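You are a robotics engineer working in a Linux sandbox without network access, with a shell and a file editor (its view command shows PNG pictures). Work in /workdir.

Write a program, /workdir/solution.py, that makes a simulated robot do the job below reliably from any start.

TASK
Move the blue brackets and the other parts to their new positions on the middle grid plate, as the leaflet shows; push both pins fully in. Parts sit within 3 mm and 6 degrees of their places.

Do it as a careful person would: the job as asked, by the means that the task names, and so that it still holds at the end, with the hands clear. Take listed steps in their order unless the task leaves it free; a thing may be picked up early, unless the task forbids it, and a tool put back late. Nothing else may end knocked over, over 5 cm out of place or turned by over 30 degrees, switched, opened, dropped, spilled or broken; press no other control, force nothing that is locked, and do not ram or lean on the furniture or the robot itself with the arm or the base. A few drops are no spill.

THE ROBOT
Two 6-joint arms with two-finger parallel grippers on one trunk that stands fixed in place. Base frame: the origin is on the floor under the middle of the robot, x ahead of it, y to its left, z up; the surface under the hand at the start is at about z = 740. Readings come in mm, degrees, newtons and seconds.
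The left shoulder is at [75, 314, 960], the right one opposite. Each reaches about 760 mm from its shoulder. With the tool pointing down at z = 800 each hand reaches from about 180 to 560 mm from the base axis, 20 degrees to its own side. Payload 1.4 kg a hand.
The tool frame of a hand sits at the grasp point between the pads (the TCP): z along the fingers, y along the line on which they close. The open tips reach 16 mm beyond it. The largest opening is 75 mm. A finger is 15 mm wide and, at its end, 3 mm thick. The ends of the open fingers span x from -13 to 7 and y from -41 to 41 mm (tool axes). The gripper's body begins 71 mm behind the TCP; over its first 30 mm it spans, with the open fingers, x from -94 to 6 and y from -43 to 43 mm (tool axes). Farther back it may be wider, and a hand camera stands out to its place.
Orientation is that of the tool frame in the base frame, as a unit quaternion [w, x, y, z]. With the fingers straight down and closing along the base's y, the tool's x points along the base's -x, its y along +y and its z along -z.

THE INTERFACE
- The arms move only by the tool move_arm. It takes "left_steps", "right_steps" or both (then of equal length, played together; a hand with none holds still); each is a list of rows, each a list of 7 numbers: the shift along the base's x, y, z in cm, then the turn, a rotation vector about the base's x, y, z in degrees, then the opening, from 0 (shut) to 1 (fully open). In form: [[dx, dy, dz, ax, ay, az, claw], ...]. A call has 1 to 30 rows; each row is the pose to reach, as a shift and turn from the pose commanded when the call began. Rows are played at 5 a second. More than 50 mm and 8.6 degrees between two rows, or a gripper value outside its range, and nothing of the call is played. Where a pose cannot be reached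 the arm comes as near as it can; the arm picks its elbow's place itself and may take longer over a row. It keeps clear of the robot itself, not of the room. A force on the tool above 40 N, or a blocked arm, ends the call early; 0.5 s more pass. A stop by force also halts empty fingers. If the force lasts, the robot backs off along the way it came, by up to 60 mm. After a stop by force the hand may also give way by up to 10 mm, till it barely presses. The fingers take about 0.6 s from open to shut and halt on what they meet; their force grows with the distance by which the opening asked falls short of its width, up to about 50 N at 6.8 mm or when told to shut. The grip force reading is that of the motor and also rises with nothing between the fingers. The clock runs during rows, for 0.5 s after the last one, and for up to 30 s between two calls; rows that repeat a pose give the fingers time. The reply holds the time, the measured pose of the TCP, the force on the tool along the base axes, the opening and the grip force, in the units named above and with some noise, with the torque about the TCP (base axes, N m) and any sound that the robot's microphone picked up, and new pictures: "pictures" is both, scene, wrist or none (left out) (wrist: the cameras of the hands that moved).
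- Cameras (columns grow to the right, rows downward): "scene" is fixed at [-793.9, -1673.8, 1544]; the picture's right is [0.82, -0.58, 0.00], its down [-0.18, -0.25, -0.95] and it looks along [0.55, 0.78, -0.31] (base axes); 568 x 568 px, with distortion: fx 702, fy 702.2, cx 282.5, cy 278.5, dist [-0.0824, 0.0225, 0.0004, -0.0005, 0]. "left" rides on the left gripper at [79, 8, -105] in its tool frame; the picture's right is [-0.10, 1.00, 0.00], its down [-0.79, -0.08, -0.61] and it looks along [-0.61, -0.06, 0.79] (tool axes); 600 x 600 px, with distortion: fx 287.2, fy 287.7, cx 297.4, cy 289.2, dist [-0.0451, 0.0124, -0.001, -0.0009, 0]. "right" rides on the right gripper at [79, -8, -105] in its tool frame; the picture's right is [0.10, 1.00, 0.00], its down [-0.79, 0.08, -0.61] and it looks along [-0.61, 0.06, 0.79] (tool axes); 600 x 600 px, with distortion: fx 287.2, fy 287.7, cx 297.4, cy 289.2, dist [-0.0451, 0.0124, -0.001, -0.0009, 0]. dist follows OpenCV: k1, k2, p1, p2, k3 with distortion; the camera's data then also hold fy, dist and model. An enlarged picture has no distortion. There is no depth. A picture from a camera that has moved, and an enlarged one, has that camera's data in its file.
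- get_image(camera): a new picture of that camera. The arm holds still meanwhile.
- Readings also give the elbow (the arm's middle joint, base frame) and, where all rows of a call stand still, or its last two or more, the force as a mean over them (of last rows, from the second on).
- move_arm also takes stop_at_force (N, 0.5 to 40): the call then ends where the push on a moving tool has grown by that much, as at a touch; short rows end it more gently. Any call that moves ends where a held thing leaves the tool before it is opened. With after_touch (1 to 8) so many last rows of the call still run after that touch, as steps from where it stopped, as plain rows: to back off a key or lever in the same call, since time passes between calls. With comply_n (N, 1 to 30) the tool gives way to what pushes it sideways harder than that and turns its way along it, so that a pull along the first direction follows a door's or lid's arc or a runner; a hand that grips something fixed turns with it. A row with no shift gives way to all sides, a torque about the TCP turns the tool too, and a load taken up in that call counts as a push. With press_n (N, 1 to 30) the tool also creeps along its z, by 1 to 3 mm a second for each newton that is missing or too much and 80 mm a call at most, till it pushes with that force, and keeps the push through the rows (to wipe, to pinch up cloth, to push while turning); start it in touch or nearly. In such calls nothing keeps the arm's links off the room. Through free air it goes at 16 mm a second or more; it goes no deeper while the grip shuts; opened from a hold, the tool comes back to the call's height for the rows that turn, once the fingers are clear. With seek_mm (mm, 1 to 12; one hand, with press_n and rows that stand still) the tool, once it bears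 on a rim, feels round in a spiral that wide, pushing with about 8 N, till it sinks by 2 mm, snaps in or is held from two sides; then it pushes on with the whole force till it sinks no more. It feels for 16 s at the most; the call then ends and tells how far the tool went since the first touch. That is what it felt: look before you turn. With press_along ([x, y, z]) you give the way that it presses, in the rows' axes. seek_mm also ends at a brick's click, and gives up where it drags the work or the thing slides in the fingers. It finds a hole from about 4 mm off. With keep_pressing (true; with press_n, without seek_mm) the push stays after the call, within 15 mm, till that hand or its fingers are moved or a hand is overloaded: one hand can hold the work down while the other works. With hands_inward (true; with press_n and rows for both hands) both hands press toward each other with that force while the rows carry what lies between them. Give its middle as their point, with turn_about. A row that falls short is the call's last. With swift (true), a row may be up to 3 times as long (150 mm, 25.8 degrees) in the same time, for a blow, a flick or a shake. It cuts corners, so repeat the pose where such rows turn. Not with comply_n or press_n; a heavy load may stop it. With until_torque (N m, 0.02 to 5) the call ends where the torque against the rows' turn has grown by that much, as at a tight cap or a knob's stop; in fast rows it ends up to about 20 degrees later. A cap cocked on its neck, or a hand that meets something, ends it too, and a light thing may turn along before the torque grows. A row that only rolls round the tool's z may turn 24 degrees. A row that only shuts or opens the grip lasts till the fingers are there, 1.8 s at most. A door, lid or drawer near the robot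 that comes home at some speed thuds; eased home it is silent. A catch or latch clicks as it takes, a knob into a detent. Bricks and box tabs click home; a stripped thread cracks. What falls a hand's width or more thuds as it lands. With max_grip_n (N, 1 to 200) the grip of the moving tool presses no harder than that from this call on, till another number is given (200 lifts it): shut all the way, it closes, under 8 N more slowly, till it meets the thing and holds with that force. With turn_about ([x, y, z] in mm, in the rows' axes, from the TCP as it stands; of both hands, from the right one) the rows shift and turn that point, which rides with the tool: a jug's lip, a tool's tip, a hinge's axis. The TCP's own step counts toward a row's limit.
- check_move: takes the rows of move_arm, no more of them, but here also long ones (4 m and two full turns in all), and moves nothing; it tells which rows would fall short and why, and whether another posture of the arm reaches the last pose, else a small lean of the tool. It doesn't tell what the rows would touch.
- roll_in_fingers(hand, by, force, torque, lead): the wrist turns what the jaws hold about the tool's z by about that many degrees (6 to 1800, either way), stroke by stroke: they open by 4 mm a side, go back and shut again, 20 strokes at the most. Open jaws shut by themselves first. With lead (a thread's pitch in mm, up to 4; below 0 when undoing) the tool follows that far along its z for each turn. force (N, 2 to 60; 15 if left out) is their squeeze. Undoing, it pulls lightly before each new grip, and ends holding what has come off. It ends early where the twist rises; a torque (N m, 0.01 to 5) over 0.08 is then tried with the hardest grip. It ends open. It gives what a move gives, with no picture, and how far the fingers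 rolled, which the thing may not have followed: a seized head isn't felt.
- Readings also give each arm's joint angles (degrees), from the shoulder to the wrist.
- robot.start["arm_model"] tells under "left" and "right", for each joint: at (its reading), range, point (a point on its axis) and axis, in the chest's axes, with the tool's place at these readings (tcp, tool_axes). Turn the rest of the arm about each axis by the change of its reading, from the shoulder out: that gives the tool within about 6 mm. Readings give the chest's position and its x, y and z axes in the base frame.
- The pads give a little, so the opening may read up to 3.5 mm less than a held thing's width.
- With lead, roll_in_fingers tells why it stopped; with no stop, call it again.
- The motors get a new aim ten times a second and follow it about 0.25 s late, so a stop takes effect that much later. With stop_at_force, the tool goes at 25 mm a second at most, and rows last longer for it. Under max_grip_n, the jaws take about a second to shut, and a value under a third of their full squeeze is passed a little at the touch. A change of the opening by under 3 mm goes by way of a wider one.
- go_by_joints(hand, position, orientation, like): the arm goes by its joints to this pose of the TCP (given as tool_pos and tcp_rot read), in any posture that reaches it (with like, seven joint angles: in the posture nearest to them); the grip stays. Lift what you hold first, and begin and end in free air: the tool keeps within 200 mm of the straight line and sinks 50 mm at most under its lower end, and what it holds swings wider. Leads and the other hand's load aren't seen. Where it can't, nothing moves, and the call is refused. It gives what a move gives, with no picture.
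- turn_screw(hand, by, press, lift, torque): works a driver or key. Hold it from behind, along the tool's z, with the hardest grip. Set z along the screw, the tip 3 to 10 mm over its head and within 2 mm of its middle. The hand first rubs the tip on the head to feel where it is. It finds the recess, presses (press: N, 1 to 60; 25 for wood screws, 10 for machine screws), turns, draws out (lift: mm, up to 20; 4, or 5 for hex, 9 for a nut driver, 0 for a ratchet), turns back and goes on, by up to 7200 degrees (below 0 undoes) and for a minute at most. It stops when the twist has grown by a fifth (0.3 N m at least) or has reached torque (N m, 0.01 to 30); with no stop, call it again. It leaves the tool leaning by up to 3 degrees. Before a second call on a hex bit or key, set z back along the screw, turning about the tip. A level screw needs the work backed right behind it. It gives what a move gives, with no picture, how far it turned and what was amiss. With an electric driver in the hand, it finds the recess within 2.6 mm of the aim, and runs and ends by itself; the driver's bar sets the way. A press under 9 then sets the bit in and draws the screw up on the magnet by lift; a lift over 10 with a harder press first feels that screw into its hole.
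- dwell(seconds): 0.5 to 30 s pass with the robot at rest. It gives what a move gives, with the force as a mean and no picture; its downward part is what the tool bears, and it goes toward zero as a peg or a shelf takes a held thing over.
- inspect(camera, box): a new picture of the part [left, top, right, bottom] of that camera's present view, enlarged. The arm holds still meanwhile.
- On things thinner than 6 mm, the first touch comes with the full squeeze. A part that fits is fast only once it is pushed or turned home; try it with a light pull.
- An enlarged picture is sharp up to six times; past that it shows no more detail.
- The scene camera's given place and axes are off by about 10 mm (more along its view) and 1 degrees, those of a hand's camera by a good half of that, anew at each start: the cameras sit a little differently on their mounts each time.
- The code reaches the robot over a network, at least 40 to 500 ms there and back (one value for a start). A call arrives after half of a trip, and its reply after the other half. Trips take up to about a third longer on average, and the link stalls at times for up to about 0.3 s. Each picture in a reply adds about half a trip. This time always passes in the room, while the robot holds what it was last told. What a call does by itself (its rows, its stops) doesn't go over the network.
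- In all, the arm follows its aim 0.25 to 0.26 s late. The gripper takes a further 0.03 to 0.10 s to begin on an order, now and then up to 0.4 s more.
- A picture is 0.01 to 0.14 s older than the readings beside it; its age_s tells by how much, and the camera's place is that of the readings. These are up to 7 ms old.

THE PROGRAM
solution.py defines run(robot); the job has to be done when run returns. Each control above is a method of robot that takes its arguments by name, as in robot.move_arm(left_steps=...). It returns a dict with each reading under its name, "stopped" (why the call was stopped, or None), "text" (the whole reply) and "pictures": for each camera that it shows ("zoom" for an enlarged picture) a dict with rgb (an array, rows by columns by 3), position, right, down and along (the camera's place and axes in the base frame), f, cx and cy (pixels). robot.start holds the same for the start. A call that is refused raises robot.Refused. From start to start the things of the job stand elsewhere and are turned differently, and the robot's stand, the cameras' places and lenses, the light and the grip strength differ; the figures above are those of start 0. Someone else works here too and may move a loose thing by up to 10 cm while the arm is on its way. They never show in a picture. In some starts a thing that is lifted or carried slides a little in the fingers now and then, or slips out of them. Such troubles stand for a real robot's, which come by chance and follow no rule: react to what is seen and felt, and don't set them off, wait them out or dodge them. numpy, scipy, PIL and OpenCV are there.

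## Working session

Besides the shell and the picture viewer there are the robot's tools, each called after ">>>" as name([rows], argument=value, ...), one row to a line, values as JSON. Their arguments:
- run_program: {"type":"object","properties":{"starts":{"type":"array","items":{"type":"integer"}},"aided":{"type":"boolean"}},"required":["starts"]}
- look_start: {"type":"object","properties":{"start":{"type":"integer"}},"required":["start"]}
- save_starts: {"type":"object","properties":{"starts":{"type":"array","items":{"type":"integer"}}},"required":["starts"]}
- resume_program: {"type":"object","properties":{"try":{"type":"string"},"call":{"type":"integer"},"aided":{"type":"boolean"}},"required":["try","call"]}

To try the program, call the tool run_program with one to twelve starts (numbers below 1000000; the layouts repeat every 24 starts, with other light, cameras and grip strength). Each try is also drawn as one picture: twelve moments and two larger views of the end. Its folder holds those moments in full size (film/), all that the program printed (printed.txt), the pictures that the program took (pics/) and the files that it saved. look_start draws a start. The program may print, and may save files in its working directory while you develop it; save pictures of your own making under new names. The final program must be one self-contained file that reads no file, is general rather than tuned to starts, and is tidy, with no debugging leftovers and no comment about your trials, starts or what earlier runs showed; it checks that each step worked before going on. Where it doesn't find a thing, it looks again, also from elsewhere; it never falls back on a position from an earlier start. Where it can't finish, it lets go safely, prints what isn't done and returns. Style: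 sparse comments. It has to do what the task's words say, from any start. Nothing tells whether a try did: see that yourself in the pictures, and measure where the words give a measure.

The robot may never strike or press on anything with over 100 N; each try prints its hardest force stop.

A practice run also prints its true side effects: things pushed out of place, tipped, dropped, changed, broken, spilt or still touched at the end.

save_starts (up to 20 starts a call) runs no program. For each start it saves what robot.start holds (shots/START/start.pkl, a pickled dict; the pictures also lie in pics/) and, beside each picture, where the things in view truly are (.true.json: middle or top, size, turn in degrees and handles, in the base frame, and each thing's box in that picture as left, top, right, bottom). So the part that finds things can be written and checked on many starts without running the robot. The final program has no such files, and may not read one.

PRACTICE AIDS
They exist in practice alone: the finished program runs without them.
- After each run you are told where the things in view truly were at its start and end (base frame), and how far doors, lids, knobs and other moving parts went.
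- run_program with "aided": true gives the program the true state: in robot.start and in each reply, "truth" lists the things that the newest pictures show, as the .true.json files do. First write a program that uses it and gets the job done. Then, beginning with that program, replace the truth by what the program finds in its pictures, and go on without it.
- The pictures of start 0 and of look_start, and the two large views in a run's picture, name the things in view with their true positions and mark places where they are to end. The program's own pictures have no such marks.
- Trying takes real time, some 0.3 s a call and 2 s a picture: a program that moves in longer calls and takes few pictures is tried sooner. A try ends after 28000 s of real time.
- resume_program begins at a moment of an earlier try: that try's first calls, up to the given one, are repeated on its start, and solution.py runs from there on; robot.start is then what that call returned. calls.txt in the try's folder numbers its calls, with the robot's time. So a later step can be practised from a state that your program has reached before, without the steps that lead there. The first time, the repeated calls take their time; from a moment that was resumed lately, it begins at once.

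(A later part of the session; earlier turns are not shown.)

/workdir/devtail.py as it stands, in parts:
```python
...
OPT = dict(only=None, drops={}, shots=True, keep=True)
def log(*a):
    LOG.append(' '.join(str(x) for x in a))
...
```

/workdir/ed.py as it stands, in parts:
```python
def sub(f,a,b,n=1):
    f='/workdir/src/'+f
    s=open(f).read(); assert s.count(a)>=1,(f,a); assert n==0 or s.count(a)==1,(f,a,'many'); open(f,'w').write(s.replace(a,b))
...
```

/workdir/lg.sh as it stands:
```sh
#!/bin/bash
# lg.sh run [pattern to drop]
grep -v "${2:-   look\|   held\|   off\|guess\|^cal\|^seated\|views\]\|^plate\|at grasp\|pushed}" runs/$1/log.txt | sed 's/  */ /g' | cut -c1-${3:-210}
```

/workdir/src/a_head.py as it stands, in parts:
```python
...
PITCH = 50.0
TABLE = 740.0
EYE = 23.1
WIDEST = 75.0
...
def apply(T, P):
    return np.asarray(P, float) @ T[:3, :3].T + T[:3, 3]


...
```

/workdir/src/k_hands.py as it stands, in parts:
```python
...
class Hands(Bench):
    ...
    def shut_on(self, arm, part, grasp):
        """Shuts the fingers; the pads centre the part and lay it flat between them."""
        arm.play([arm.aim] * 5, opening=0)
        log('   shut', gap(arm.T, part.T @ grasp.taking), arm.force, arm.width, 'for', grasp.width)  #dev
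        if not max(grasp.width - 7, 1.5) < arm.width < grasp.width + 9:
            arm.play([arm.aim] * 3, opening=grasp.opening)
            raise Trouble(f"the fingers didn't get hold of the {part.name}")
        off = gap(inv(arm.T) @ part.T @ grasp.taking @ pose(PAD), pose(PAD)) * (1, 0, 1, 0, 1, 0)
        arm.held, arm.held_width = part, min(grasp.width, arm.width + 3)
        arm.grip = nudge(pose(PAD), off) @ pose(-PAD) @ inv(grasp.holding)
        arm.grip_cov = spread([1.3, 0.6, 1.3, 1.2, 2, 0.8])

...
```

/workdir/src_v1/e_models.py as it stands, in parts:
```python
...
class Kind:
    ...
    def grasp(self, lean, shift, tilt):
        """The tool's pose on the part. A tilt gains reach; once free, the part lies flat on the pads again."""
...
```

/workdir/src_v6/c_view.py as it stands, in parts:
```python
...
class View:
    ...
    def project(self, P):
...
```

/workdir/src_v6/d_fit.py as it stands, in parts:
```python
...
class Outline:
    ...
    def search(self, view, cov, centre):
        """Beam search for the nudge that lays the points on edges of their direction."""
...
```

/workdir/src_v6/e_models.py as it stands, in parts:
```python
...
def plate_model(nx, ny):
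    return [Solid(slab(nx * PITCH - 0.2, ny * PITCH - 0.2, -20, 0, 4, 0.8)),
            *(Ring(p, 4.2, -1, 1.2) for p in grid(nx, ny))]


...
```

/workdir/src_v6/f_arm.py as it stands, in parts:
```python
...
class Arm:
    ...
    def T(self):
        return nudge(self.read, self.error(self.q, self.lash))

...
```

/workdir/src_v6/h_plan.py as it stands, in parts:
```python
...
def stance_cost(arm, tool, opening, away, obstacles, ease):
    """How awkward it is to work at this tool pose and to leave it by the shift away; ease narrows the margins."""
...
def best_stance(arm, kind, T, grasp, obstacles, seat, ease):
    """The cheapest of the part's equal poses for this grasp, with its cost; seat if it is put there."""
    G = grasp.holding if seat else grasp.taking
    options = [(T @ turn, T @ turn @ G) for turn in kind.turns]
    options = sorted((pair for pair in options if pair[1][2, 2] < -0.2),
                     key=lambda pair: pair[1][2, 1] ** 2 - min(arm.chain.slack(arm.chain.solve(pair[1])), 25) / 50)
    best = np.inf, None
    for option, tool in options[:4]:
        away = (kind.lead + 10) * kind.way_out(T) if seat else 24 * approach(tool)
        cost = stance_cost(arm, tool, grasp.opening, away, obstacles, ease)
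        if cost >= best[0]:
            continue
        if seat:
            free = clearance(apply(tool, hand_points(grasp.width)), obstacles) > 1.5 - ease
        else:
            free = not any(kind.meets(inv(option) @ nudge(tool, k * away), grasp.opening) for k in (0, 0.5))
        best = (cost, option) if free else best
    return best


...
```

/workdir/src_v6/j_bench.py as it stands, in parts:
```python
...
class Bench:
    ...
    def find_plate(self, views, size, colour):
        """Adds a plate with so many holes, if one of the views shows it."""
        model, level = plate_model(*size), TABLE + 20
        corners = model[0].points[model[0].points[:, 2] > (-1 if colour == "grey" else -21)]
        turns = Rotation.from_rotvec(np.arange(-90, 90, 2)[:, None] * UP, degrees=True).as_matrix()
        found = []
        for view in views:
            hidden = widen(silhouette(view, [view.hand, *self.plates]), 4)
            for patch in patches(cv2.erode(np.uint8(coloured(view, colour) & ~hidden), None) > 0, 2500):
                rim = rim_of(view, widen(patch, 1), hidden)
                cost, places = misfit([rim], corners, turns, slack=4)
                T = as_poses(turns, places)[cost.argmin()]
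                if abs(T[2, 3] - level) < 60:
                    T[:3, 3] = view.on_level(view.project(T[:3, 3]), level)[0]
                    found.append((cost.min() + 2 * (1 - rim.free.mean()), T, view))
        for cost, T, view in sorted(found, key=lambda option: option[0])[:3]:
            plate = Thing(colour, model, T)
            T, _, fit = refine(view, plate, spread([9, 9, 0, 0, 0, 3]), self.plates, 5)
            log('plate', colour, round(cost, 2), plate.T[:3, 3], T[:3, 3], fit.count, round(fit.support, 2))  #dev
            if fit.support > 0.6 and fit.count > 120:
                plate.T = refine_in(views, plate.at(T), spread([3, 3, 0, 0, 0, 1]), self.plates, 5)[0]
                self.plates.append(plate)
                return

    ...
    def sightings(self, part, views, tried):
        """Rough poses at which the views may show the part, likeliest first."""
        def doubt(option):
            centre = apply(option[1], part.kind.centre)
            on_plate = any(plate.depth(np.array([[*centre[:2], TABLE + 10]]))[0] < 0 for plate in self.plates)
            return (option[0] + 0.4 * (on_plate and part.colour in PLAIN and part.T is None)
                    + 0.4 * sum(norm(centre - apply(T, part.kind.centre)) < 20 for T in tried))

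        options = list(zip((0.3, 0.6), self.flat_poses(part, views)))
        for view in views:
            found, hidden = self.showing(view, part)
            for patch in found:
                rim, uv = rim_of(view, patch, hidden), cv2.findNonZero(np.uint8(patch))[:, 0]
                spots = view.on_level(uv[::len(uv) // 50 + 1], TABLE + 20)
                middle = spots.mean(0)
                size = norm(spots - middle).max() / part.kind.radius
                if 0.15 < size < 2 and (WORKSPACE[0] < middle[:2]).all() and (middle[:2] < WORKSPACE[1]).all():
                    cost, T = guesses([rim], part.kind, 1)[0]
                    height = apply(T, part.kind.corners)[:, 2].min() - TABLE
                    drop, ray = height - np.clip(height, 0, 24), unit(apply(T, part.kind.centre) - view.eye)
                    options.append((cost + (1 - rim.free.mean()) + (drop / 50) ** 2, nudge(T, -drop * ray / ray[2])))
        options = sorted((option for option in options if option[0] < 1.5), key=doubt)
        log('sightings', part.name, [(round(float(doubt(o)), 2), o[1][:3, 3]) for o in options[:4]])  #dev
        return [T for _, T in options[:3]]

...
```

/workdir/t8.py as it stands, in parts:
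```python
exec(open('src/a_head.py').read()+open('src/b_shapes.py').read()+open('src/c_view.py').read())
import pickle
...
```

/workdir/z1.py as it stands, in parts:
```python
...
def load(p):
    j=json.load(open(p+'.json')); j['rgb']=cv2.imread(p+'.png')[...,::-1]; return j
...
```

```bash
cd /workdir; wc -l solution.py; tail -3 solution.py | cut -c1-120; ls runs/024_start168/pics/*.png | xargs -n1 basename | awk -F_ '$1>=245 && $1<=345' | tr '\n' ' ' | sed 's/.png//g'; ./lg.sh 025_start168 | grep -i "pin" | head -20
```

```text
1973 solution.py
        open('log.txt', 'w').write('\n'.join(LOG) + '\n')
        pickle.dump(spy.calls, open('calls.pkl', 'wb'))

246_right 250_right 251_right 253_right 254_right 256_right 257_zoom 258_right 259_zoom 260_right 261_zoom 264_right 269_right 271_right 272_right 273_right 274_right 275_right 276_right 278_right 280_right 285_left 286_zoom 287_left 288_zoom 289_left 290_zoom 291_left 293_zoom 295_left 296_zoom 297_left 303_left 306_left 307_left 308_left 309_left 310_left 311_left 313_left 314_left 315_left 316_left 317_left 319_left 320_left 321_left 322_left 323_left 324_left 326_left 328_left 329_left 330_left 331_left 332_left 333_left 336_left 341_left 342_zoom 343_left 344_zoom sightings first pin [(0.05, array([488.9, 439.7, 769.4])), (0.08, array([499.8, 485.7, 769.4])), (0.3, array([489.8, 439.4, 767.7])), (0.7, array([439.5, 182.9, 767.9]))]
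sightings second pin [(0.08, array([499.8, 485.7, 769.4])), (0.7, array([439.5, 182.9, 767.9])), (0.74, array([626.4, 336. , 763.7])), (1.0, array([ 479.2, -126.7, 767.9]))]
first pin -> first pin left c0.4 w16 at[-12.5 0. 3.2] from [489.6 440.7 760.8] z[ 0.6 -0.2 -0.7] tilt-3 to [542.6 5.6 802. ] call 133
 confirm first pin 104 1.0 [ 0.5 0.3 -0.2 0. 0. -0.1]
second pin -> second pin left c0.4 w16 at[-12.5 0. 3.2] from [500.4 487.6 760.9] z[ 0.6 -0.2 -0.7] tilt-3 to [545.6 155.5 802. ] call 157
 confirm second pin 105 1.0 [ 0.4 0.2 -0.2 0. 0.1 -0.1]
review second pin [(42, 0.95), (52, 0.94)]
review first pin [(42, 0.95), (38, 0.97)]
```

```bash
cd /workdir; python3 - <<'E'
import glob,cv2,numpy as np
ks=[264,269,271,272,273,274,275,276,278,280,303,306,307,308,309,310,311,313,316,319,324,329,333,336]
ims=[]
for k in ks:
    x=glob.glob(f'/workdir/runs/024_start168/pics/{k}_*.png')[0]
    i=cv2.imread(x)[::-1,::-1][170:370,200:400]
    i=cv2.resize((255*(i/255.)**.6).astype(np.uint8),(260,260),interpolation=cv2.INTER_CUBIC)
    cv2.putText(i,str(k),(5,20),0,.7,(255,255,255),2); ims.append(i)
cv2.imwrite('/workdir/o.png',np.vstack([np.hstack(ims[k:k+6]) for k in (0,6,12,18)]))
E
```

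```text
(no output)
```

View /workdir/o.png

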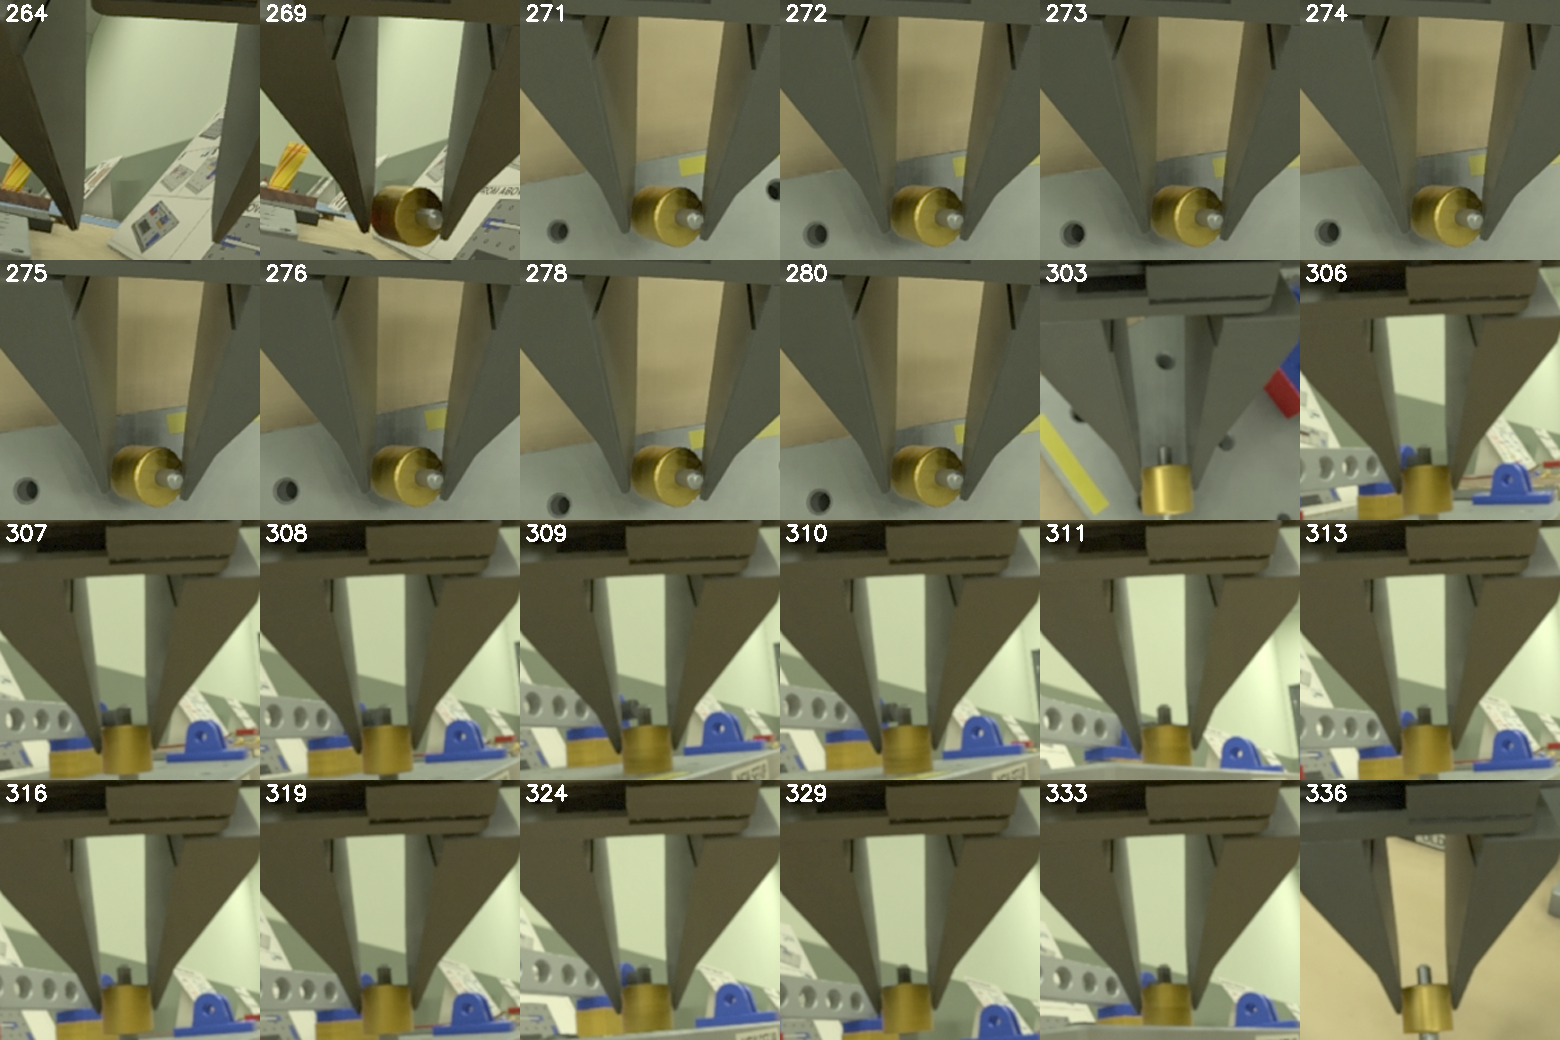

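```bash
cd /workdir; python3 - <<'E'
import glob,re,numpy as np
rows=[]
for f in sorted(glob.glob('runs/01[6-9]*/log.txt')+glob.glob('runs/02*/log.txt')):
    L=open(f).read().splitlines()
    idx=[i for i,l in enumerate(L) if ' -> ' in l and 'call' in l]+[len(L)]
    for a,b in zip(idx,idx[1:]):
        seg=L[a:b]; name=seg[0].split(' -> ')[0]
        sh=[(float(m.group(1)),float(m.group(2))) for l in seg for m in [re.search(r'shut .*\] ([\d.]+) for (\d+)',l)] if m]
        held=[float(m.group(2)) for l in seg for m in [re.search(r'held .*? (\d+) ([\d.]+) \[',l)] if m]
        tr=[l[8:70] for l in seg if l.startswith('TROUBLE')]
        ag=sum('again' in l for l in seg); n=sum('   off' in l for l in seg)
        rows.append((f[5:18],name,sh,held,ag,n,tr))
print(len(rows))
print('--- wide grips')
for r in rows:
    if any(w>n+1.0 for w,n in r[2]): print(r[0],r[1],r[2],r[3][:4],r[4],r[6])
print('--- low support')
for r in rows:
    if r[3] and min(r[3][:2])<0.72 and not any(w>n+1.0 for w,n in r[2]): print(r[0],r[1],r[2],r[3][:5],r[4],r[6])
print('--- again>=2')
for r in rows:
    if r[4]>=2: print(r[0],r[1],r[2],min(r[3]),r[4],r[6])
E
```

```text
686
--- wide grips
016_start16/l red riser [(29.2, 28.0)] [0.94, 0.95, 0.96, 0.96] 0 []
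016_start16/l second bracket [(71.4, 70.0)] [0.9, 0.9, 0.91, 0.91] 4 ["the second bracket won't go into its seat 172"]
019_start20/l red riser [(29.5, 28.0)] [0.91, 0.91, 0.93, 0.91] 0 []
019_start26/l red riser [(38.3, 28.0)] [] 0 ["the fingers didn't get hold of the red riser 71"]
019_start26/l red riser [(34.7, 28.0)] [0.42, 0.87, 0.92, 0.92] 0 []
020_start101/ red riser [(29.6, 28.0)] [0.95, 0.93, 0.94, 0.94] 0 []
020_start116/ red riser [(29.3, 28.0)] [0.97, 0.99, 0.99, 0.99] 0 []
020_start97/l red riser [(31.6, 28.0)] [0.99, 0.98, 0.99, 0.98] 0 []
021_start121/ red riser [(31.1, 28.0)] [0.95, 0.98, 0.99, 0.98] 0 []
021_start125/ red riser [(29.6, 28.0)] [0.94, 0.97, 0.98, 0.98] 0 []
021_start131/ red riser [(29.2, 28.0)] [0.89, 0.89, 0.91, 0.9] 0 []
021_start140/ red riser [(29.3, 28.0)] [0.97, 0.96, 0.96, 0.97] 0 []
022_start145/ red riser [(29.5, 28.0)] [0.99, 0.99, 1.0, 0.99] 0 []
022_start151/ red riser [(30.7, 28.0)] [0.94, 0.94, 0.96, 0.97] 0 []
022_start152/ red riser [(31.2, 28.0)] [0.49, 0.97, 0.98, 0.97] 0 []
022_start153/ red riser [(29.1, 28.0)] [0.97, 0.96, 0.97, 0.96] 0 []
022_start154/ red riser [(29.3, 28.0)] [0.87, 0.87, 0.91, 0.92] 0 []
022_start156/ red riser [(29.1, 28.0)] [0.98, 0.99, 0.99, 0.99] 0 []
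023_start50/l red riser [(29.2, 28.0)] [0.91, 0.86, 0.87, 0.93] 0 []
023_start52/l red riser [(29.5, 28.0)] [0.94, 0.93, 0.94, 0.94] 0 []
023_start53/l red riser [(29.5, 28.0)] [0.97, 0.99, 0.97, 0.98] 0 []
023_start53/l first pin [(21.4, 16.0)] [] 0 ['the first pin slipped out of the fingers 203']
023_start57/l red riser [(29.8, 28.0)] [0.95, 0.95, 0.93, 0.92] 0 []
023_start59/l red riser [(29.4, 28.0)] [0.9, 0.9, 0.9, 0.89] 0 []
023_start62/l red riser [(29.7, 28.0)] [0.99, 0.99, 1.0, 1.0] 0 []
--- low support
020_start114/ strip [(49.4, 50.0), (49.1, 50.0)] [0.7, 0.98, 0.9, 0.94, 0.95] 0 []
020_start97/l strip [(49.1, 50.0), (49.2, 50.0)] [0.53, 0.66, 1.0, 0.96, 0.97] 3 []
021_start135/ strip [(49.6, 50.0), (48.7, 50.0)] [0.68, 0.93, 1.0, 0.86, 0.96] 0 []
023_start59/l strip [(49.8, 50.0), (49.4, 50.0)] [0.67, 0.84, 0.95, 0.95, 0.93] 0 []
--- again>=2
016_start16/l second bracket [(71.4, 70.0)] 0.9 4 ["the second bracket won't go into its seat 172"]
018_start18/l first bracket [(36.5, 37.0), (27.3, 28.0)] 0.86 4 ["the first bracket won't go into its seat 146"]
018_start19/l second bracket [(36.6, 37.0), (27.4, 28.0)] 0.85 4 ["the second bracket won't go into its seat 168"]
018_start19/l strip [(49.4, 50.0)] 0.8 4 ["the strip won't go into its seat 485"]
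020_start101/ strip [(49.6, 50.0), (49.5, 50.0)] 0.0 4 ["the strip won't go into its seat 284"]
020_start116/ strip [(49.3, 50.0), (49.4, 50.0)] 0.78 4 ["the strip won't go into its seat 306"]
020_start97/l strip [(49.1, 50.0), (49.2, 50.0)] 0.53 3 []
023_start52/l first pin [(6.4, 8.0), (14.8, 16.0)] 0.96 4 ["the first pin won't go into its seat 223"]
023_start52/l first pin [(14.3, 16.0)] 1.0 4 ["the first pin won't go into its seat 268"]
023_start52/l first pin [(14.8, 16.0)] 0.83 4 ["the first pin won't go into its seat 318"]
023_start52/l first pin [(14.7, 16.0)] 0.96 4 ["the first pin won't go into its seat 428"]
023_start52/l first pin [(14.7, 16.0)] 0.91 4 ["the first pin won't go into its seat 495"]
023_start52/l first pin [(14.5, 16.0)] 0.95 4 ["the first pin won't go into its seat 549"]
023_start52/l first pin [(14.7, 16.0)] 0.87 4 ["the first pin won't go into its seat 601"]
023_start52/l first pin [(14.7, 16.0)] 0.95 4 ["the first pin won't go into its seat 651"]
023_start52/l first pin [(14.8, 16.0)] 0.94 4 ["the first pin won't go into its seat 700"]
023_start59/l second pin [(6.7, 8.0), (14.1, 16.0)] 0.9 2 []
023_start63/l second pin [(14.3, 16.0)] 0.82 4 ["the second pin won't go into its seat 239"]
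```

```bash
cd /workdir; for k in 303 306 307 308 309 310 311 313 316 324 333; do python3 -c "
import json;j=json.load(open('runs/024_start168/pics/${k}_left.json'));print($k,j['position'],j['along'])"; done; python3 - <<'E'
import glob,re,pickle,numpy as np
from scipy.spatial.transform import Rotation as R
# lean of the hand and height of the camera at every release, against the number of looks the placing took
out=[]
for f in sorted(glob.glob('/workdir/runs/019*/log.txt')+glob.glob('/workdir/runs/02*/log.txt')):
    L=open(f).read().splitlines(); C=pickle.load(open(f[:-7]+'calls.pkl','rb'))
    idx=[i for i,l in enumerate(L) if ' -> ' in l and 'call' in l]
    calls=[int(L[i].split()[-1]) for i in idx]+[len(C)]
    for a,b,c0,c1 in zip(idx,idx[1:]+[len(L)],calls,calls[1:]):
        seg=L[a:b]; n=sum('   off' in l for l in seg)
        if not n: continue
        best=None
        for name,kw,r,p in C[c0:c1]:
            for h in ('left','right'):
                rows=kw.get(h+'_steps')
                if rows and p and rows[0][6]==0 and r[h+'_gripper_width']>3:
                    M=R.from_quat(np.roll(r[h+'_tcp_rot'],-1)).as_matrix(); best=(np.array(r[h+'_tool_pos'])+M@[79,0,-105])[2]-760
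        out.append((round(best),seg[0].split(' -> ')[0],n,sum('again' in l for l in seg),[l[8:60] for l in seg if l.startswith('TROUBLE')],f[14:27]))
out.sort()
print(len(out))
for o in out[:22]: print(o)
E
```

```text
303 [407.7, 117.4, 913.1] [0.3443, 0.0391, -0.9381]
306 [384.3, 241.8, 797.0] [0.4633, -0.8862, 0.0093]
307 [387.1, 239.2, 783.5] [0.4484, -0.8927, 0.0438]
308 [388.0, 239.6, 774.2] [0.443, -0.8937, 0.0711]
309 [388.7, 239.1, 765.9] [0.4405, -0.8946, 0.0753]
310 [389.7, 238.6, 762.8] [0.4319, -0.8975, 0.0894]
311 [391.0, 239.3, 749.5] [0.4179, -0.8901, 0.1817]
313 [380.9, 242.6, 777.1] [0.4695, -0.8785, 0.0886]
316 [388.3, 239.6, 767.7] [0.4569, -0.8801, 0.129]
324 [382.9, 233.7, 756.4] [0.4793, -0.8677, 0.1319]
333 [382.7, 235.9, 750.3] [0.4841, -0.8569, 0.1771]
517
(20, 'yellow riser', 5, 0, [], '022_start151/')
(21, 'strip', 33, 3, [], '020_start97/l')
(24, 'yellow riser', 4, 0, [], '023_start69/l')
(25, 'yellow riser', 6, 0, [], '025_start168/')
(34, 'yellow riser', 3, 0, [], '021_start121/')
(34, 'yellow riser', 3, 0, [], '021_start131/')
(34, 'yellow riser', 5, 0, [], '023_start59/l')
(35, 'yellow riser', 5, 0, [], '019_start25/l')
(35, 'yellow riser', 5, 0, [], '022_start153/')
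(36, 'yellow riser', 5, 0, [], '019_start22/l')
(37, 'yellow riser', 3, 0, [], '023_start57/l')
(37, 'yellow riser', 4, 0, [], '020_start97/l')
(37, 'yellow riser', 4, 0, [], '022_start145/')
(37, 'yellow riser', 4, 0, [], '022_start161/')
(37, 'yellow riser', 4, 0, [], '023_start66/l')
(38, 'yellow riser', 3, 0, [], '022_start160/')
(38, 'yellow riser', 4, 0, [], '020_start114/')
(39, 'yellow riser', 4, 0, [], '019_start24/l')
(41, 'first pin', 9, 0, [], '019_start24/l')
(43, 'link', 14, 1, ["the link doesn't seem to sit in its place 143"], '022_start151/')
(45, 'first bracket', 3, 0, [], '021_start121/')
(45, 'first bracket', 5, 0, [], '022_start145/')
```

```bash
cd /workdir; python3 - <<'E'
from ed import *
sub('h_plan.py','''        cost = stance_cost(arm, tool, grasp.opening, away, obstacles, ease)
''','''        cost = stance_cost(arm, tool, grasp.opening, away, obstacles, ease)
        # A camera that is level with the plate can't see its holes.
        cost += seat * max(PLATE_TOP + 25 - apply(tool, arm.mount[:3, 3])[2], 0) / 3
''')
sub('a_head.py',"TABLE = 740.0\n","TABLE, PLATE_TOP = 740.0, 760.0\n")
sub('k_hands.py',"< arm.width < grasp.width + 9:","< arm.width < grasp.width + (9 if part.seated else 4):")
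sub('j_bench.py',"model, level = plate_model(*size), TABLE + 20","model = plate_model(*size)")
sub('j_bench.py',"abs(T[2, 3] - level) < 60","abs(T[2, 3] - PLATE_TOP) < 60")
sub('j_bench.py',"view.project(T[:3, 3]), level)[0]","view.project(T[:3, 3]), PLATE_TOP)[0]")
sub('j_bench.py',"len(uv) // 50 + 1], TABLE + 20)","len(uv) // 50 + 1], PLATE_TOP)")
E
grep -n "level" src/j_bench.py
cat > opt.py <<'E'

OPT.update(drops={'first pillar': 1, 'second pillar': 1, 'yellow riser': 1, 'first bracket': 1, 'second pin': 1}, late=0.3)
E
python3 build.py opt.py
```

```text
149:                    T[:3, 3] = view.on_level(view.project(T[:3, 3]), PLATE_TOP)[0]
162:        scale = view.f[0] / norm(view.on_level([(view.rgb.shape[1] / 2, view.rgb.shape[0] / 3)], TABLE)[0] - view.eye)
241:                spots = view.on_level(uv[::len(uv) // 50 + 1], PLATE_TOP)
1976 lines
```

>>> run_program(starts=[72,75,77,80,83,86,89,92], aided=true)

```text
start 72: the program ran to its end; ended at 1080 s after 323 calls; force stops 0; side effects: none; picture: runs/026_start72/film.png
truly, at the start (base frame, mm): fork bracket middle [485.0, 270.0, 774.0], turned -90.0 degrees; fork bracket middle [510.0, -165.0, 774.0], turned 0.0 degrees; fork bracket middle [610.0, 345.0, 774.0], turned 0.0 degrees; riser middle [635.0, -240.0, 765.0], turned -90.0 degrees; riser middle [610.0, 245.0, 765.0], turned 0.0 degrees; rest pillar middle [485.0, -265.0, 768.0], turned -90.0 degrees; rest pillar middle [535.0, -265.0, 768.0], turned -90.0 degrees; test strip middle [663.0, 437.0, 755.0], turned 19.0 degrees; drilled link middle [492.0, -387.0, 753.0], turned -26.0 degrees; clevis pin middle [490.0, 468.0, 764.0], turned -102.0 degrees; clevis pin middle [480.0, 421.0, 764.0], turned -102.0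 degrees; pin cradle middle [486.0, 444.0, 751.0], turned -102.0 degrees
truly, at the end (base frame, mm): fork bracket middle [546.0, 140.0, 794.0], turned -90.0 degrees; fork bracket middle [546.0, -10.0, 794.0], turned 90.0 degrees; fork bracket middle [470.0, -85.0, 774.0], turned 0.0 degrees; riser middle [545.0, 140.0, 765.0], turned 90.0 degrees; riser middle [545.0, -10.0, 765.0], turned -90.0 degrees; rest pillar middle [445.0, 115.0, 768.0], turned -39.0 degrees; rest pillar middle [538.0, -124.0, 750.0], turned -122.0 degrees; test strip middle [663.0, 437.0, 755.0], turned 19.0 degrees; drilled link middle [545.0, 65.0, 802.0], turned 90.0 degrees; clevis pin middle [542.0, 140.0, 801.0], turned -90.0 degrees; clevis pin middle [542.0, -10.0, 801.0], turned -91.0 degrees; pin cradle middle [486.0, 444.0, 751.0], turned -102.0 degrees
Looking again, since the third bracket slipped out of the fingers.
Looking again, since the second pin slipped out of the fingers.
Looking again, since the first pillar slipped out of the fingers.
Looking again, since the second pillar slipped out of the fingers.
Stopped: the second pillar lies where the fingers can't take it.
Not done: second pillar, strip.

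start 75: the program ran to its end; ended at 1057 s after 354 calls; force stops 0; side effects: none; picture: runs/026_start75/film.png
truly, at the start (base frame, mm): fork bracket middle [485.0, 270.0, 774.0], turned -90.0 degrees; fork bracket middle [510.0, -165.0, 774.0], turned 0.0 degrees; fork bracket middle [610.0, 345.0, 774.0], turned 0.0 degrees; riser middle [635.0, -240.0, 765.0], turned -90.0 degrees; riser middle [610.0, 245.0, 765.0], turned 0.0 degrees; rest pillar middle [485.0, -265.0, 768.0], turned -90.0 degrees; rest pillar middle [535.0, -265.0, 768.0], turned -90.0 degrees; test strip middle [572.0, 494.0, 755.0], turned 4.0 degrees; drilled link middle [467.0, -405.0, 753.0], turned -11.0 degrees; clevis pin middle [445.0, 495.0, 764.0], turned -77.0 degrees; clevis pin middle [455.0, 448.0, 764.0], turned -77.0 degrees; pin cradle middle [451.0, 472.0, 751.0], turned -77.0 degrees; strip rest middle [572.0, 494.0, 746.0], turned 4.0 degrees
truly, at the end (base frame, mm): fork bracket middle [546.0, 140.0, 794.0], turned -90.0 degrees; fork bracket middle [546.0, -10.0, 794.0], turned 90.0 degrees; fork bracket middle [470.0, -85.0, 774.0], turned 0.0 degrees; riser middle [545.0, 140.0, 765.0], turned -90.0 degrees; riser middle [545.0, -10.0, 765.0], turned -90.0 degrees; rest pillar middle [445.0, 115.0, 768.0], turned -77.0 degrees; rest pillar middle [445.0, 15.0, 768.0], turned -147.0 degrees; test strip middle [445.0, 65.0, 781.0], turned -90.0 degrees; drilled link middle [545.0, 65.0, 802.0], turned 90.0 degrees; clevis pin middle [543.0, 140.0, 801.0], turned -90.0 degrees; clevis pin middle [542.0, -10.0, 801.0], turned -91.0 degrees; pin cradle middle [452.0, 472.0, 751.0], turned -77.0 degrees; strip rest middle [572.0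, 494.0, 746.0], turned 4.0 degrees
Looking again, since the yellow riser slipped out of the fingers.
Looking again, since the second pin slipped out of the fingers.
Looking again, since the first pillar slipped out of the fingers.
Looking again, since the second pillar slipped out of the fingers.
Looking again, since the second pillar is no longer where it was.
All parts are in place and both pins are home.

start 77: the program ran to its end; ended at 1193 s after 385 calls; force stops 0; side effects: none; picture: runs/026_start77/film.png
truly, at the start (base frame, mm): fork bracket middle [485.0, 270.0, 774.0], turned -90.0 degrees; fork bracket middle [510.0, -165.0, 774.0], turned 0.0 degrees; fork bracket middle [610.0, 345.0, 774.0], turned 0.0 degrees; riser middle [635.0, -240.0, 765.0], turned -90.0 degrees; riser middle [610.0, 245.0, 765.0], turned 0.0 degrees; rest pillar middle [485.0, -265.0, 768.0], turned -90.0 degrees; rest pillar middle [535.0, -265.0, 768.0], turned -90.0 degrees; test strip middle [653.0, 468.0, 755.0], turned -34.0 degrees; drilled link middle [440.0, -402.0, 753.0], turned -25.0 degrees; clevis pin middle [451.0, 505.0, 764.0], turned -104.0 degrees; clevis pin middle [439.0, 458.0, 764.0], turned -104.0 degrees; pin cradle middle [446.0, 481.0, 751.0], turned -104.0 degrees
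truly, at the end (base frame, mm): fork bracket middle [546.0, -10.0, 794.0], turned -90.0 degrees; fork bracket middle [470.0, -85.0, 774.0], turned 0.0 degrees; fork bracket middle [546.0, 140.0, 794.0], turned -90.0 degrees; riser middle [545.0, 140.0, 765.0], turned 90.0 degrees; riser middle [545.0, -10.0, 765.0], turned 90.0 degrees; rest pillar middle [445.0, 115.0, 768.0], turned -56.0 degrees; rest pillar middle [445.0, 15.0, 768.0], turned -139.0 degrees; test strip middle [446.0, 65.0, 781.0], turned -90.0 degrees; drilled link middle [546.0, 65.0, 802.0], turned 90.0 degrees; clevis pin middle [543.0, 140.0, 801.0], turned -90.0 degrees; clevis pin middle [542.0, -10.0, 801.0], turned -91.0 degrees; pin cradle middle [456.0, 475.0, 751.0], turned -109.0 degrees
Looking again, since the yellow riser slipped out of the fingers.
Looking again, since the second pin slipped out of the fingers.
Looking again, since the second pin doesn't seem to sit in its place.
Looking again, since the first pillar slipped out of the fingers.
Looking again, since the second pillar slipped out of the fingers.
All parts are in place and both pins are home.

start 80: the program ran to its end; ended at 1270 s after 435 calls; force stops 0; side effects: none; picture: runs/026_start80/film.png
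truly, at the start (base frame, mm): fork bracket middle [485.0, 270.0, 774.0], turned -90.0 degrees; fork bracket middle [510.0, -165.0, 774.0], turned 0.0 degrees; fork bracket middle [610.0, 345.0, 774.0], turned 0.0 degrees; riser middle [635.0, -240.0, 765.0], turned -90.0 degrees; riser middle [610.0, 245.0, 765.0], turned 0.0 degrees; rest pillar middle [485.0, -265.0, 768.0], turned -90.0 degrees; rest pillar middle [535.0, -265.0, 768.0], turned -90.0 degrees; test strip middle [499.0, 451.0, 755.0], turned 18.0 degrees; drilled link middle [466.0, -366.0, 753.0], turned 28.0 degrees; clevis pin middle [387.0, 355.0, 764.0], turned -62.0 degrees; clevis pin middle [409.0, 313.0, 764.0], turned -62.0 degrees; strip rest middle [499.0, 451.0, 746.0], turned 18.0 degrees; pin cradle middle [399.0, 335.0, 751.0], turned -62.0 degrees
truly, at the end (base frame, mm): fork bracket middle [546.0, 140.0, 794.0], turned -90.0 degrees; fork bracket middle [470.0, -85.0, 774.0], turned 0.0 degrees; fork bracket middle [546.0, -10.0, 794.0], turned -90.0 degrees; riser middle [545.0, 140.0, 765.0], turned 90.0 degrees; riser middle [545.0, -10.0, 765.0], turned -90.0 degrees; rest pillar middle [445.0, 115.0, 768.0], turned -44.0 degrees; rest pillar middle [445.0, 15.0, 768.0], turned -56.0 degrees; test strip middle [445.0, 65.0, 781.0], turned -90.0 degrees; drilled link middle [545.0, 65.0, 802.0], turned 90.0 degrees; clevis pin middle [542.0, 140.0, 801.0], turned 90.0 degrees; clevis pin middle [542.0, -10.0, 801.0], turned -90.0 degrees; pin cradle middle [416.0, 338.0, 751.0], turned -66.0 degrees; strip rest middle [499.0, 451.0, 746.0], turned 18.0 degrees
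Leaving out one view, since the right hand can't reach there.
Looking again, since the yellow riser slipped out of the fingers.
Looking again, since the yellow riser is no longer where it was.
Looking again, since the yellow riser slipped out of the fingers.
Looking again, since the red riser slipped out of the fingers.
Leaving out one view, since the right hand can't reach there.
Looking again, since the second bracket slipped out of the fingers.
Looking again, since the first pin slipped out of the fingers.
Looking again, since the first pin slipped out of the fingers.
Looking again, since the second pillar slipped out of the fingers.
All parts are in place and both pins are home.

start 83: the program ran to its end; ended at 1168 s after 388 calls; force stops 0; side effects: none; picture: runs/026_start83/film.png
truly, at the start (base frame, mm): fork bracket middle [485.0, 270.0, 774.0], turned -90.0 degrees; fork bracket middle [510.0, -165.0, 774.0], turned 0.0 degrees; fork bracket middle [610.0, 345.0, 774.0], turned 0.0 degrees; riser middle [635.0, -240.0, 765.0], turned -90.0 degrees; riser middle [610.0, 245.0, 765.0], turned 0.0 degrees; rest pillar middle [485.0, -265.0, 768.0], turned -90.0 degrees; rest pillar middle [535.0, -265.0, 768.0], turned -90.0 degrees; test strip middle [672.0, 468.0, 755.0], turned -9.0 degrees; drilled link middle [481.0, -411.0, 753.0], turned -16.0 degrees; clevis pin middle [461.0, 476.0, 764.0], turned -82.0 degrees; clevis pin middle [468.0, 429.0, 764.0], turned -82.0 degrees; pin cradle middle [466.0, 453.0, 751.0], turned -82.0 degrees
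truly, at the end (base frame, mm): fork bracket middle [546.0, 140.0, 794.0], turned 90.0 degrees; fork bracket middle [546.0, -10.0, 794.0], turned 90.0 degrees; fork bracket middle [470.0, -85.0, 774.0], turned 0.0 degrees; riser middle [545.0, 140.0, 765.0], turned 90.0 degrees; riser middle [545.0, -10.0, 765.0], turned -90.0 degrees; rest pillar middle [445.0, 115.0, 768.0], turned 109.0 degrees; rest pillar middle [445.0, 15.0, 768.0], turned -60.0 degrees; test strip middle [445.0, 65.0, 781.0], turned -90.0 degrees; drilled link middle [545.0, 65.0, 802.0], turned 90.0 degrees; clevis pin middle [542.0, -10.0, 801.0], turned -90.0 degrees; clevis pin middle [543.0, 140.0, 801.0], turned -90.0 degrees; pin cradle middle [474.0, 451.0, 751.0], turned -89.0 degrees
Looking again, since the yellow riser slipped out of the fingers.
Looking again, since the first bracket slipped out of the fingers.
Looking again, since the second bracket slipped out of the fingers.
Looking again, since the first pin slipped out of the fingers.
Looking again, since the first pillar slipped out of the fingers.
Looking again, since the second pillar slipped out of the fingers.
All parts are in place and both pins are home.

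start 86: the program ran to its end; ended at 1487 s after 468 calls; force stops 0; side effects: none; picture: runs/026_start86/film.png
truly, at the start (base frame, mm): fork bracket middle [485.0, 270.0, 774.0], turned -90.0 degrees; fork bracket middle [510.0, -165.0, 774.0], turned 0.0 degrees; fork bracket middle [610.0, 345.0, 774.0], turned 0.0 degrees; riser middle [635.0, -240.0, 765.0], turned -90.0 degrees; riser middle [610.0, 245.0, 765.0], turned 0.0 degrees; rest pillar middle [485.0, -265.0, 768.0], turned -90.0 degrees; rest pillar middle [535.0, -265.0, 768.0], turned -90.0 degrees; test strip middle [651.0, 467.0, 755.0], turned -20.0 degrees; drilled link middle [530.0, -385.0, 753.0], turned 20.0 degrees; clevis pin middle [384.0, 489.0, 764.0], turned -121.0 degrees; clevis pin middle [360.0, 448.0, 764.0], turned -121.0 degrees; pin cradle middle [373.0, 467.0, 751.0], turned -121.0 degrees
truly, at the end (base frame, mm): fork bracket middle [546.0, 140.0, 794.0], turned -90.0 degrees; fork bracket middle [546.0, -10.0, 794.0], turned 90.0 degrees; fork bracket middle [470.0, -85.0, 774.0], turned 0.0 degrees; riser middle [545.0, 140.0, 765.0], turned -90.0 degrees; riser middle [545.0, -10.0, 765.0], turned -90.0 degrees; rest pillar middle [445.0, 115.0, 768.0], turned -43.0 degrees; rest pillar middle [283.0, 2.0, 750.0], turned 129.0 degrees; test strip middle [651.0, 467.0, 755.0], turned -20.0 degrees; drilled link middle [546.0, 65.0, 802.0], turned 90.0 degrees; clevis pin middle [543.0, 140.0, 801.0], turned -90.0 degrees; clevis pin middle [542.0, -10.0, 801.0], turned -90.0 degrees; pin cradle middle [373.0, 466.0, 751.0], turned -121.0 degrees; strip rest middle [651.0, 467.0, 746.0], turned -20.0 degrees
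Looking again, since the yellow riser slipped out of the fingers.
Looking again, since the first bracket slipped out of the fingers.
Looking again, since the second pin slipped out of the fingers.
Looking again, since the second pillar slipped out of the fingers.
Looking again, since the fingers didn't get hold of the second pillar.
Leaving out one view, since the right hand can't reach there.
Leaving out one view, since the left hand can't reach there.
Stopped: the second pillar is nowhere to be seen.
Not done: second pillar, strip.

start 89: the program ran to its end; ended at 1809 s after 559 calls; force stops 0; side effects: none; picture: runs/026_start89/film.png
truly, at the start (base frame, mm): fork bracket middle [485.0, 270.0, 774.0], turned -90.0 degrees; fork bracket middle [510.0, -165.0, 774.0], turned 0.0 degrees; fork bracket middle [610.0, 345.0, 774.0], turned 0.0 degrees; riser middle [635.0, -240.0, 765.0], turned -90.0 degrees; riser middle [610.0, 245.0, 765.0], turned 0.0 degrees; rest pillar middle [485.0, -265.0, 768.0], turned -90.0 degrees; rest pillar middle [535.0, -265.0, 768.0], turned -90.0 degrees; test strip middle [592.0, 480.0, 755.0], turned -26.0 degrees; drilled link middle [483.0, -365.0, 753.0], turned 7.0 degrees; clevis pin middle [380.0, 397.0, 764.0], turned -106.0 degrees; clevis pin middle [367.0, 351.0, 764.0], turned -106.0 degrees; pin cradle middle [375.0, 374.0, 751.0], turned -106.0 degrees; strip rest middle [592.0, 480.0, 746.0], turned -26.0 degrees
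truly, at the end (base frame, mm): fork bracket middle [545.0, 140.0, 794.0], turned -89.0 degrees; fork bracket middle [545.0, -10.0, 794.0], turned 90.0 degrees; fork bracket middle [610.0, 345.0, 774.0], turned 0.0 degrees; riser middle [545.0, 140.0, 765.0], turned -89.0 degrees; riser middle [545.0, -10.0, 765.0], turned -90.0 degrees; rest pillar middle [485.0, -265.0, 768.0], turned -90.0 degrees; rest pillar middle [535.0, -265.0, 768.0], turned -90.0 degrees; test strip middle [592.0, 480.0, 755.0], turned -26.0 degrees; drilled link middle [545.0, 65.0, 802.0], turned 90.0 degrees; clevis pin middle [542.0, -10.0, 801.0], turned -90.0 degrees; clevis pin middle [518.0, 139.0, 799.0], turned -90.0 degrees; pin cradle middle [388.0, 373.0, 751.0], turned -91.0 degrees; strip rest middle [592.0, 480.0, 746.0], turned -26.0 degrees
Looking again, since the yellow riser slipped out of the fingers.
Looking again, since the fingers didn't get hold of the yellow riser.
Looking again, since something is in the way of the fingers.
Looking again, since the third bracket slipped out of the fingers.
Looking again, since the link slipped out of the fingers.
Looking again, since the second pin slipped out of the fingers.
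Looking again, since the second pin doesn't seem to sit in its place.
Looking again, since the second pin is no longer where it was.
Leaving out one view, since the right hand can't reach there.
Leaving out one view, since the left hand can't reach there.
Leaving out one view, since the left hand can't reach there.
Stopped: the second pin is nowhere to be seen.
Not done: second pin, third bracket, first pillar, second pillar, strip.

start 92: the program ran to its end; ended at 1294 s after 462 calls; force stops 0; side effects: none; picture: runs/026_start92/film.png
truly, at the start (base frame, mm): fork bracket middle [485.0, 270.0, 774.0], turned -90.0 degrees; fork bracket middle [510.0, -165.0, 774.0], turned 0.0 degrees; fork bracket middle [610.0, 345.0, 774.0], turned 0.0 degrees; riser middle [635.0, -240.0, 765.0], turned -90.0 degrees; riser middle [610.0, 245.0, 765.0], turned 0.0 degrees; rest pillar middle [485.0, -265.0, 768.0], turned -90.0 degrees; rest pillar middle [535.0, -265.0, 768.0], turned -90.0 degrees; test strip middle [699.0, 455.0, 755.0], turned -28.0 degrees; drilled link middle [451.0, -388.0, 753.0], turned 8.0 degrees; clevis pin middle [468.0, 464.0, 764.0], turned -64.0 degrees; clevis pin middle [490.0, 421.0, 764.0], turned -64.0 degrees; pin cradle middle [480.0, 443.0, 751.0], turned -64.0 degrees
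truly, at the end (base frame, mm): fork bracket middle [546.0, -10.0, 794.0], turned -90.0 degrees; fork bracket middle [470.0, -85.0, 774.0], turned 0.0 degrees; fork bracket middle [546.0, 140.0, 794.0], turned -90.0 degrees; riser middle [545.0, 140.0, 765.0], turned -90.0 degrees; riser middle [545.0, -10.0, 765.0], turned -90.0 degrees; rest pillar middle [445.0, 115.0, 768.0], turned -55.0 degrees; rest pillar middle [445.0, 15.0, 768.0], turned -39.0 degrees; test strip middle [445.0, 65.0, 781.0], turned -90.0 degrees; drilled link middle [545.0, 65.0, 802.0], turned 90.0 degrees; clevis pin middle [543.0, 140.0, 801.0], turned -90.0 degrees; clevis pin middle [542.0, -10.0, 801.0], turned -90.0 degrees; pin cradle middle [481.0, 443.0, 751.0], turned -65.0 degrees
Looking again, since the yellow riser slipped out of the fingers.
Looking again, since the fingers didn't get hold of the yellow riser.
Looking again, since the fingers didn't get hold of the yellow riser.
Looking again, since the fingers didn't get hold of the yellow riser.
Looking again, since the fingers didn't get hold of the yellow riser.
Looking again, since the fingers didn't get hold of the yellow riser.
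Looking again, since the fingers didn't get hold of the yellow riser.
Looking again, since the first bracket slipped out of the fingers.
Looking again, since the first pin slipped out of the fingers.
Looking again, since the first pillar slipped out of the fingers.
Looking again, since the second pillar slipped out of the fingers.
All parts are in place and both pins are home.
```

```bash
cd /workdir; echo == 72; ./lg.sh 026_start72 "   look\|   held\|   off\|^cal\|^seated\|^plate\|at grasp\|pushed" 150 | tail -22 | grep -v "^ File\|^ *[a-z~^]*\^" | head -16; echo == 86; ./lg.sh 026_start86 "" 170 | awk '/second pillar ->/{n++} n>=1' | head -60; echo == 92; ./lg.sh 026_start92 "" 170 | grep -A3 "yellow riser ->" | grep "riser ->\|shut" | head -20
```

```text
== 72
 guess [ 555.5 -112.1 750.4] [-0.8 0.5 -0. ] 104 0.84 266
 guess [ 551.2 -100.8 755.6] [-0.4 -0.7 -0.6] 34 0.6 275
 guess [ 555.5 -112.1 750.4] [-0.8 0.5 -0. ] 106 0.85 264 [shot 126]
Traceback (most recent call last):
<run_path>.Stuck: the second pillar lies where the fingers can't take it

== 86
second pillar -> second pillar right c0.1 w20 at[ 0. 0. 11.] from [ 540.4 -270.6 760. ] z[ 0.3 0. -1. ] tilt0 to [446.2 8.4 760. ] call 308
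 there 72 0.94 [ 0. 0. 0.1 -0.1 0.1 0. ] [shot 126]
 shut [ 0.3 0.2 0.4 -0.1 0. -0.1] [2.3 0.2 1.9] 18.3 for 20
 !! call 315 TEST DROP at [461.8, -17.2, 845.1] w 0.2
TROUBLE the second pillar slipped out of the fingers 315
sightings second pillar []
sightings second pillar [(0.01, array([499.7, -9.8, 760.6])), (0.03, array([510.9, -36.3, 755.8])), (0.57, array([424.8, 145. , 764. ]))]
 [kept 32 study]
second pillar -> second pillar right c12.0 w20 at[-1.8 1.5 1.2] from [496.1 -37.1 770.1] z[ 0.3 0.6 -0.7] tilt0 to MEET left w20 at [ 0. 0. 10.] call 324
 there 30 0.9 [ 0.1 -0.6 -0.4 -0.1 -0.1 1.5] [shot 129]
 shut [ 0.6 0. 0.3 0.3 -0. 0.2] [-1.5 -0.6 0.4] 18.9 for 20
 now c12.0 w20 at[-1.8 1.5 1.2] from [494.8 -38.5 787.3] z[ 0.7 0.4 -0.6] tilt-20 to MEET left w20 at [ 0. 0. 10.]
 shut [ 1.4 -0.1 0.1 -0.2 0.1 0.2] [-2.8 0.1 0.6] 26.5 for 20
TROUBLE the fingers didn't get hold of the second pillar 339
 [kept 33 study]
second pillar -> second pillar right c2.5 w20 at[ 0. -0. 3.] from [ 342.3 -188.8 750.2] z[ 0.4 -0.3 -0.9] tilt2 to MEET left w20 at [-0. 0. 10.6] call 353
 there 78 0.96 [-0.8 -0.3 -0.9 0.5 0.7 0. ] [shot 137]
 shut [ 3.2 2.3 1.8 -0.1 -0.9 -0. ] [-0.8 -0.4 4. ] 18.6 for 20
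 laying down
 [kept 34 study]
second pillar -> second pillar left c11.1 w20 at[-1.8 -1.5 10.8] from [359.5 -5.5 750.2] z[ 0.6 -0.3 -0.8] tilt-1 to [446.2 8.4 760. ] call 373
 there 85 0.98 [-0.1 -0.9 -0.4 0.1 -0.3 -0. ] [shot 140]
 shut [ 0.3 -1.2 0.1 -0.2 -0.4 -0.1] [0. 0.2 2.5] 18.8 for 20
 laying down
 [kept 35 study]
sightings second pillar []
sightings second pillar [(0.02, array([288.6, 0.6, 760.6])), (0.03, array([278.9, -10.4, 756.4]))]
 [kept 37 study]
 [kept 38 study]
sightings second pillar []
sightings second pillar [(0.57, array([327.7, 410.8, 766.6])), (0.75, array([290.5, -22.1, 776.1])), (0.81, array([291.9, -1.9, 761. ])), (0.82, array([277.3, -8.1, 759.8
 [kept 41 study]
 [kept 42 study]
 [kept 43 study]
sightings second pillar [(0.78, array([424.9, 135.1, 773.4])), (0.78, array([426.8, 141.1, 759.6]))]
 [kept 45 study]
 [kept 46 study]
sightings second pillar []
Traceback (most recent call last):
 File "solution.py", line 1895, in run
 stage()
 ~~~~~^^
 File "solution.py", line 1879, in work
 finished = all(self.complete(goal) for goal in self.goals)
 File "solution.py", line 1879, in <genexpr>
 finished = all(self.complete(goal) for goal in self.goals)
 ~~~~~~~~~~~~~^^^^^^
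 File "solution.py", line 1842, in complete
 self.find(lost)
 ~~~~~~~~~^^^^^^
 File "solution.py", line 1518, in find
 raise Stuck(f"the {part.name} is nowhere to be seen")
<run_path>.Stuck: the second pillar is nowhere to be seen

== 92
yellow riser -> yellow riser left c1.3 w28 at[ 0. 0. 13.8] from [608.3 234.8 760. ] z[ 0.6 0. -0.8] tilt0 to [544.8 -20.6 760. ] call 41
 shut [-0. -0.3 -1. 0.2 -0.1 0. ] [-0.3 1. 3.3] 27.7 for 28
yellow riser -> yellow riser left c13.4 w28 at[20.9 -2.1 14.8] from [598. 188.3 753.2] z[ 0.4 0.2 -0.9] tilt5 to [469.7 3.9 760. ] call 56
 shut [-0.6 2.5 2.1 1. 0.9 -1.7] [-6. 2.1 5.3] 36.0 for 28
yellow riser -> yellow riser left c13.4 w28 at[20.9 -2.1 14.8] from [598. 188.7 753.8] z[ 0.4 0.2 -0.9] tilt5 to [469.7 3.9 760. ] call 77
 shut [-1. 3.2 0.9 1.6 0.6 -3. ] [-0.2 -0.8 5.5] 35.6 for 28
yellow riser -> yellow riser left c13.4 w28 at[20.9 -2.1 14.8] from [596.3 188.3 753.7] z[ 0.4 0.2 -0.9] tilt4 to [469.7 3.9 760. ] call 98
 shut [ 0.4 1.7 2.1 1. 0.3 -2.8] [ 3. -1.4 5.8] 36.5 for 28
yellow riser -> yellow riser left c13.4 w28 at[20.9 -2.1 14.8] from [595.9 188.4 753.7] z[ 0.4 0.2 -0.9] tilt4 to [469.7 3.9 760. ] call 120
 shut [ 1.2 2.7 1.8 1.4 -0.3 -2.5] [ 5.2 -0.3 5.6] 36.0 for 28
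yellow riser -> yellow riser left c12.8 w28 at[-1.5 -2.1 14.5] from [593.9 188.5 754. ] z[ 0.5 0.3 -0.8] tilt-1 to [544.8 -20.6 760. ] call 134
 shut [24.8 -3.7 16.1 -0.6 -6.3 0.4] [-2.1 0. 12.7] 0.0 for 28
yellow riser -> yellow riser left c12.8 w28 at[ 1.5 2.1 14.5] from [600.4 188.3 753.8] z[ 0.5 0.3 -0.8] tilt-1 to [544.8 -20.6 760. ] call 148
 shut [16.3 3.3 5.7 0.7 -4.5 1. ] [-0.7 4. 4.4] 0.0 for 28
yellow riser -> yellow riser left c1.3 w28 at[ 0. 0. 13.8] from [616. 181.6 760.5] z[ 0.4 -0.5 -0.8] tilt0 to [544.8 -20.6 760. ] call 162
 shut [-0.2 -0.5 -0.6 -0.3 0.3 -0.1] [-4.1 0.1 -0.7] 27.9 for 28
```

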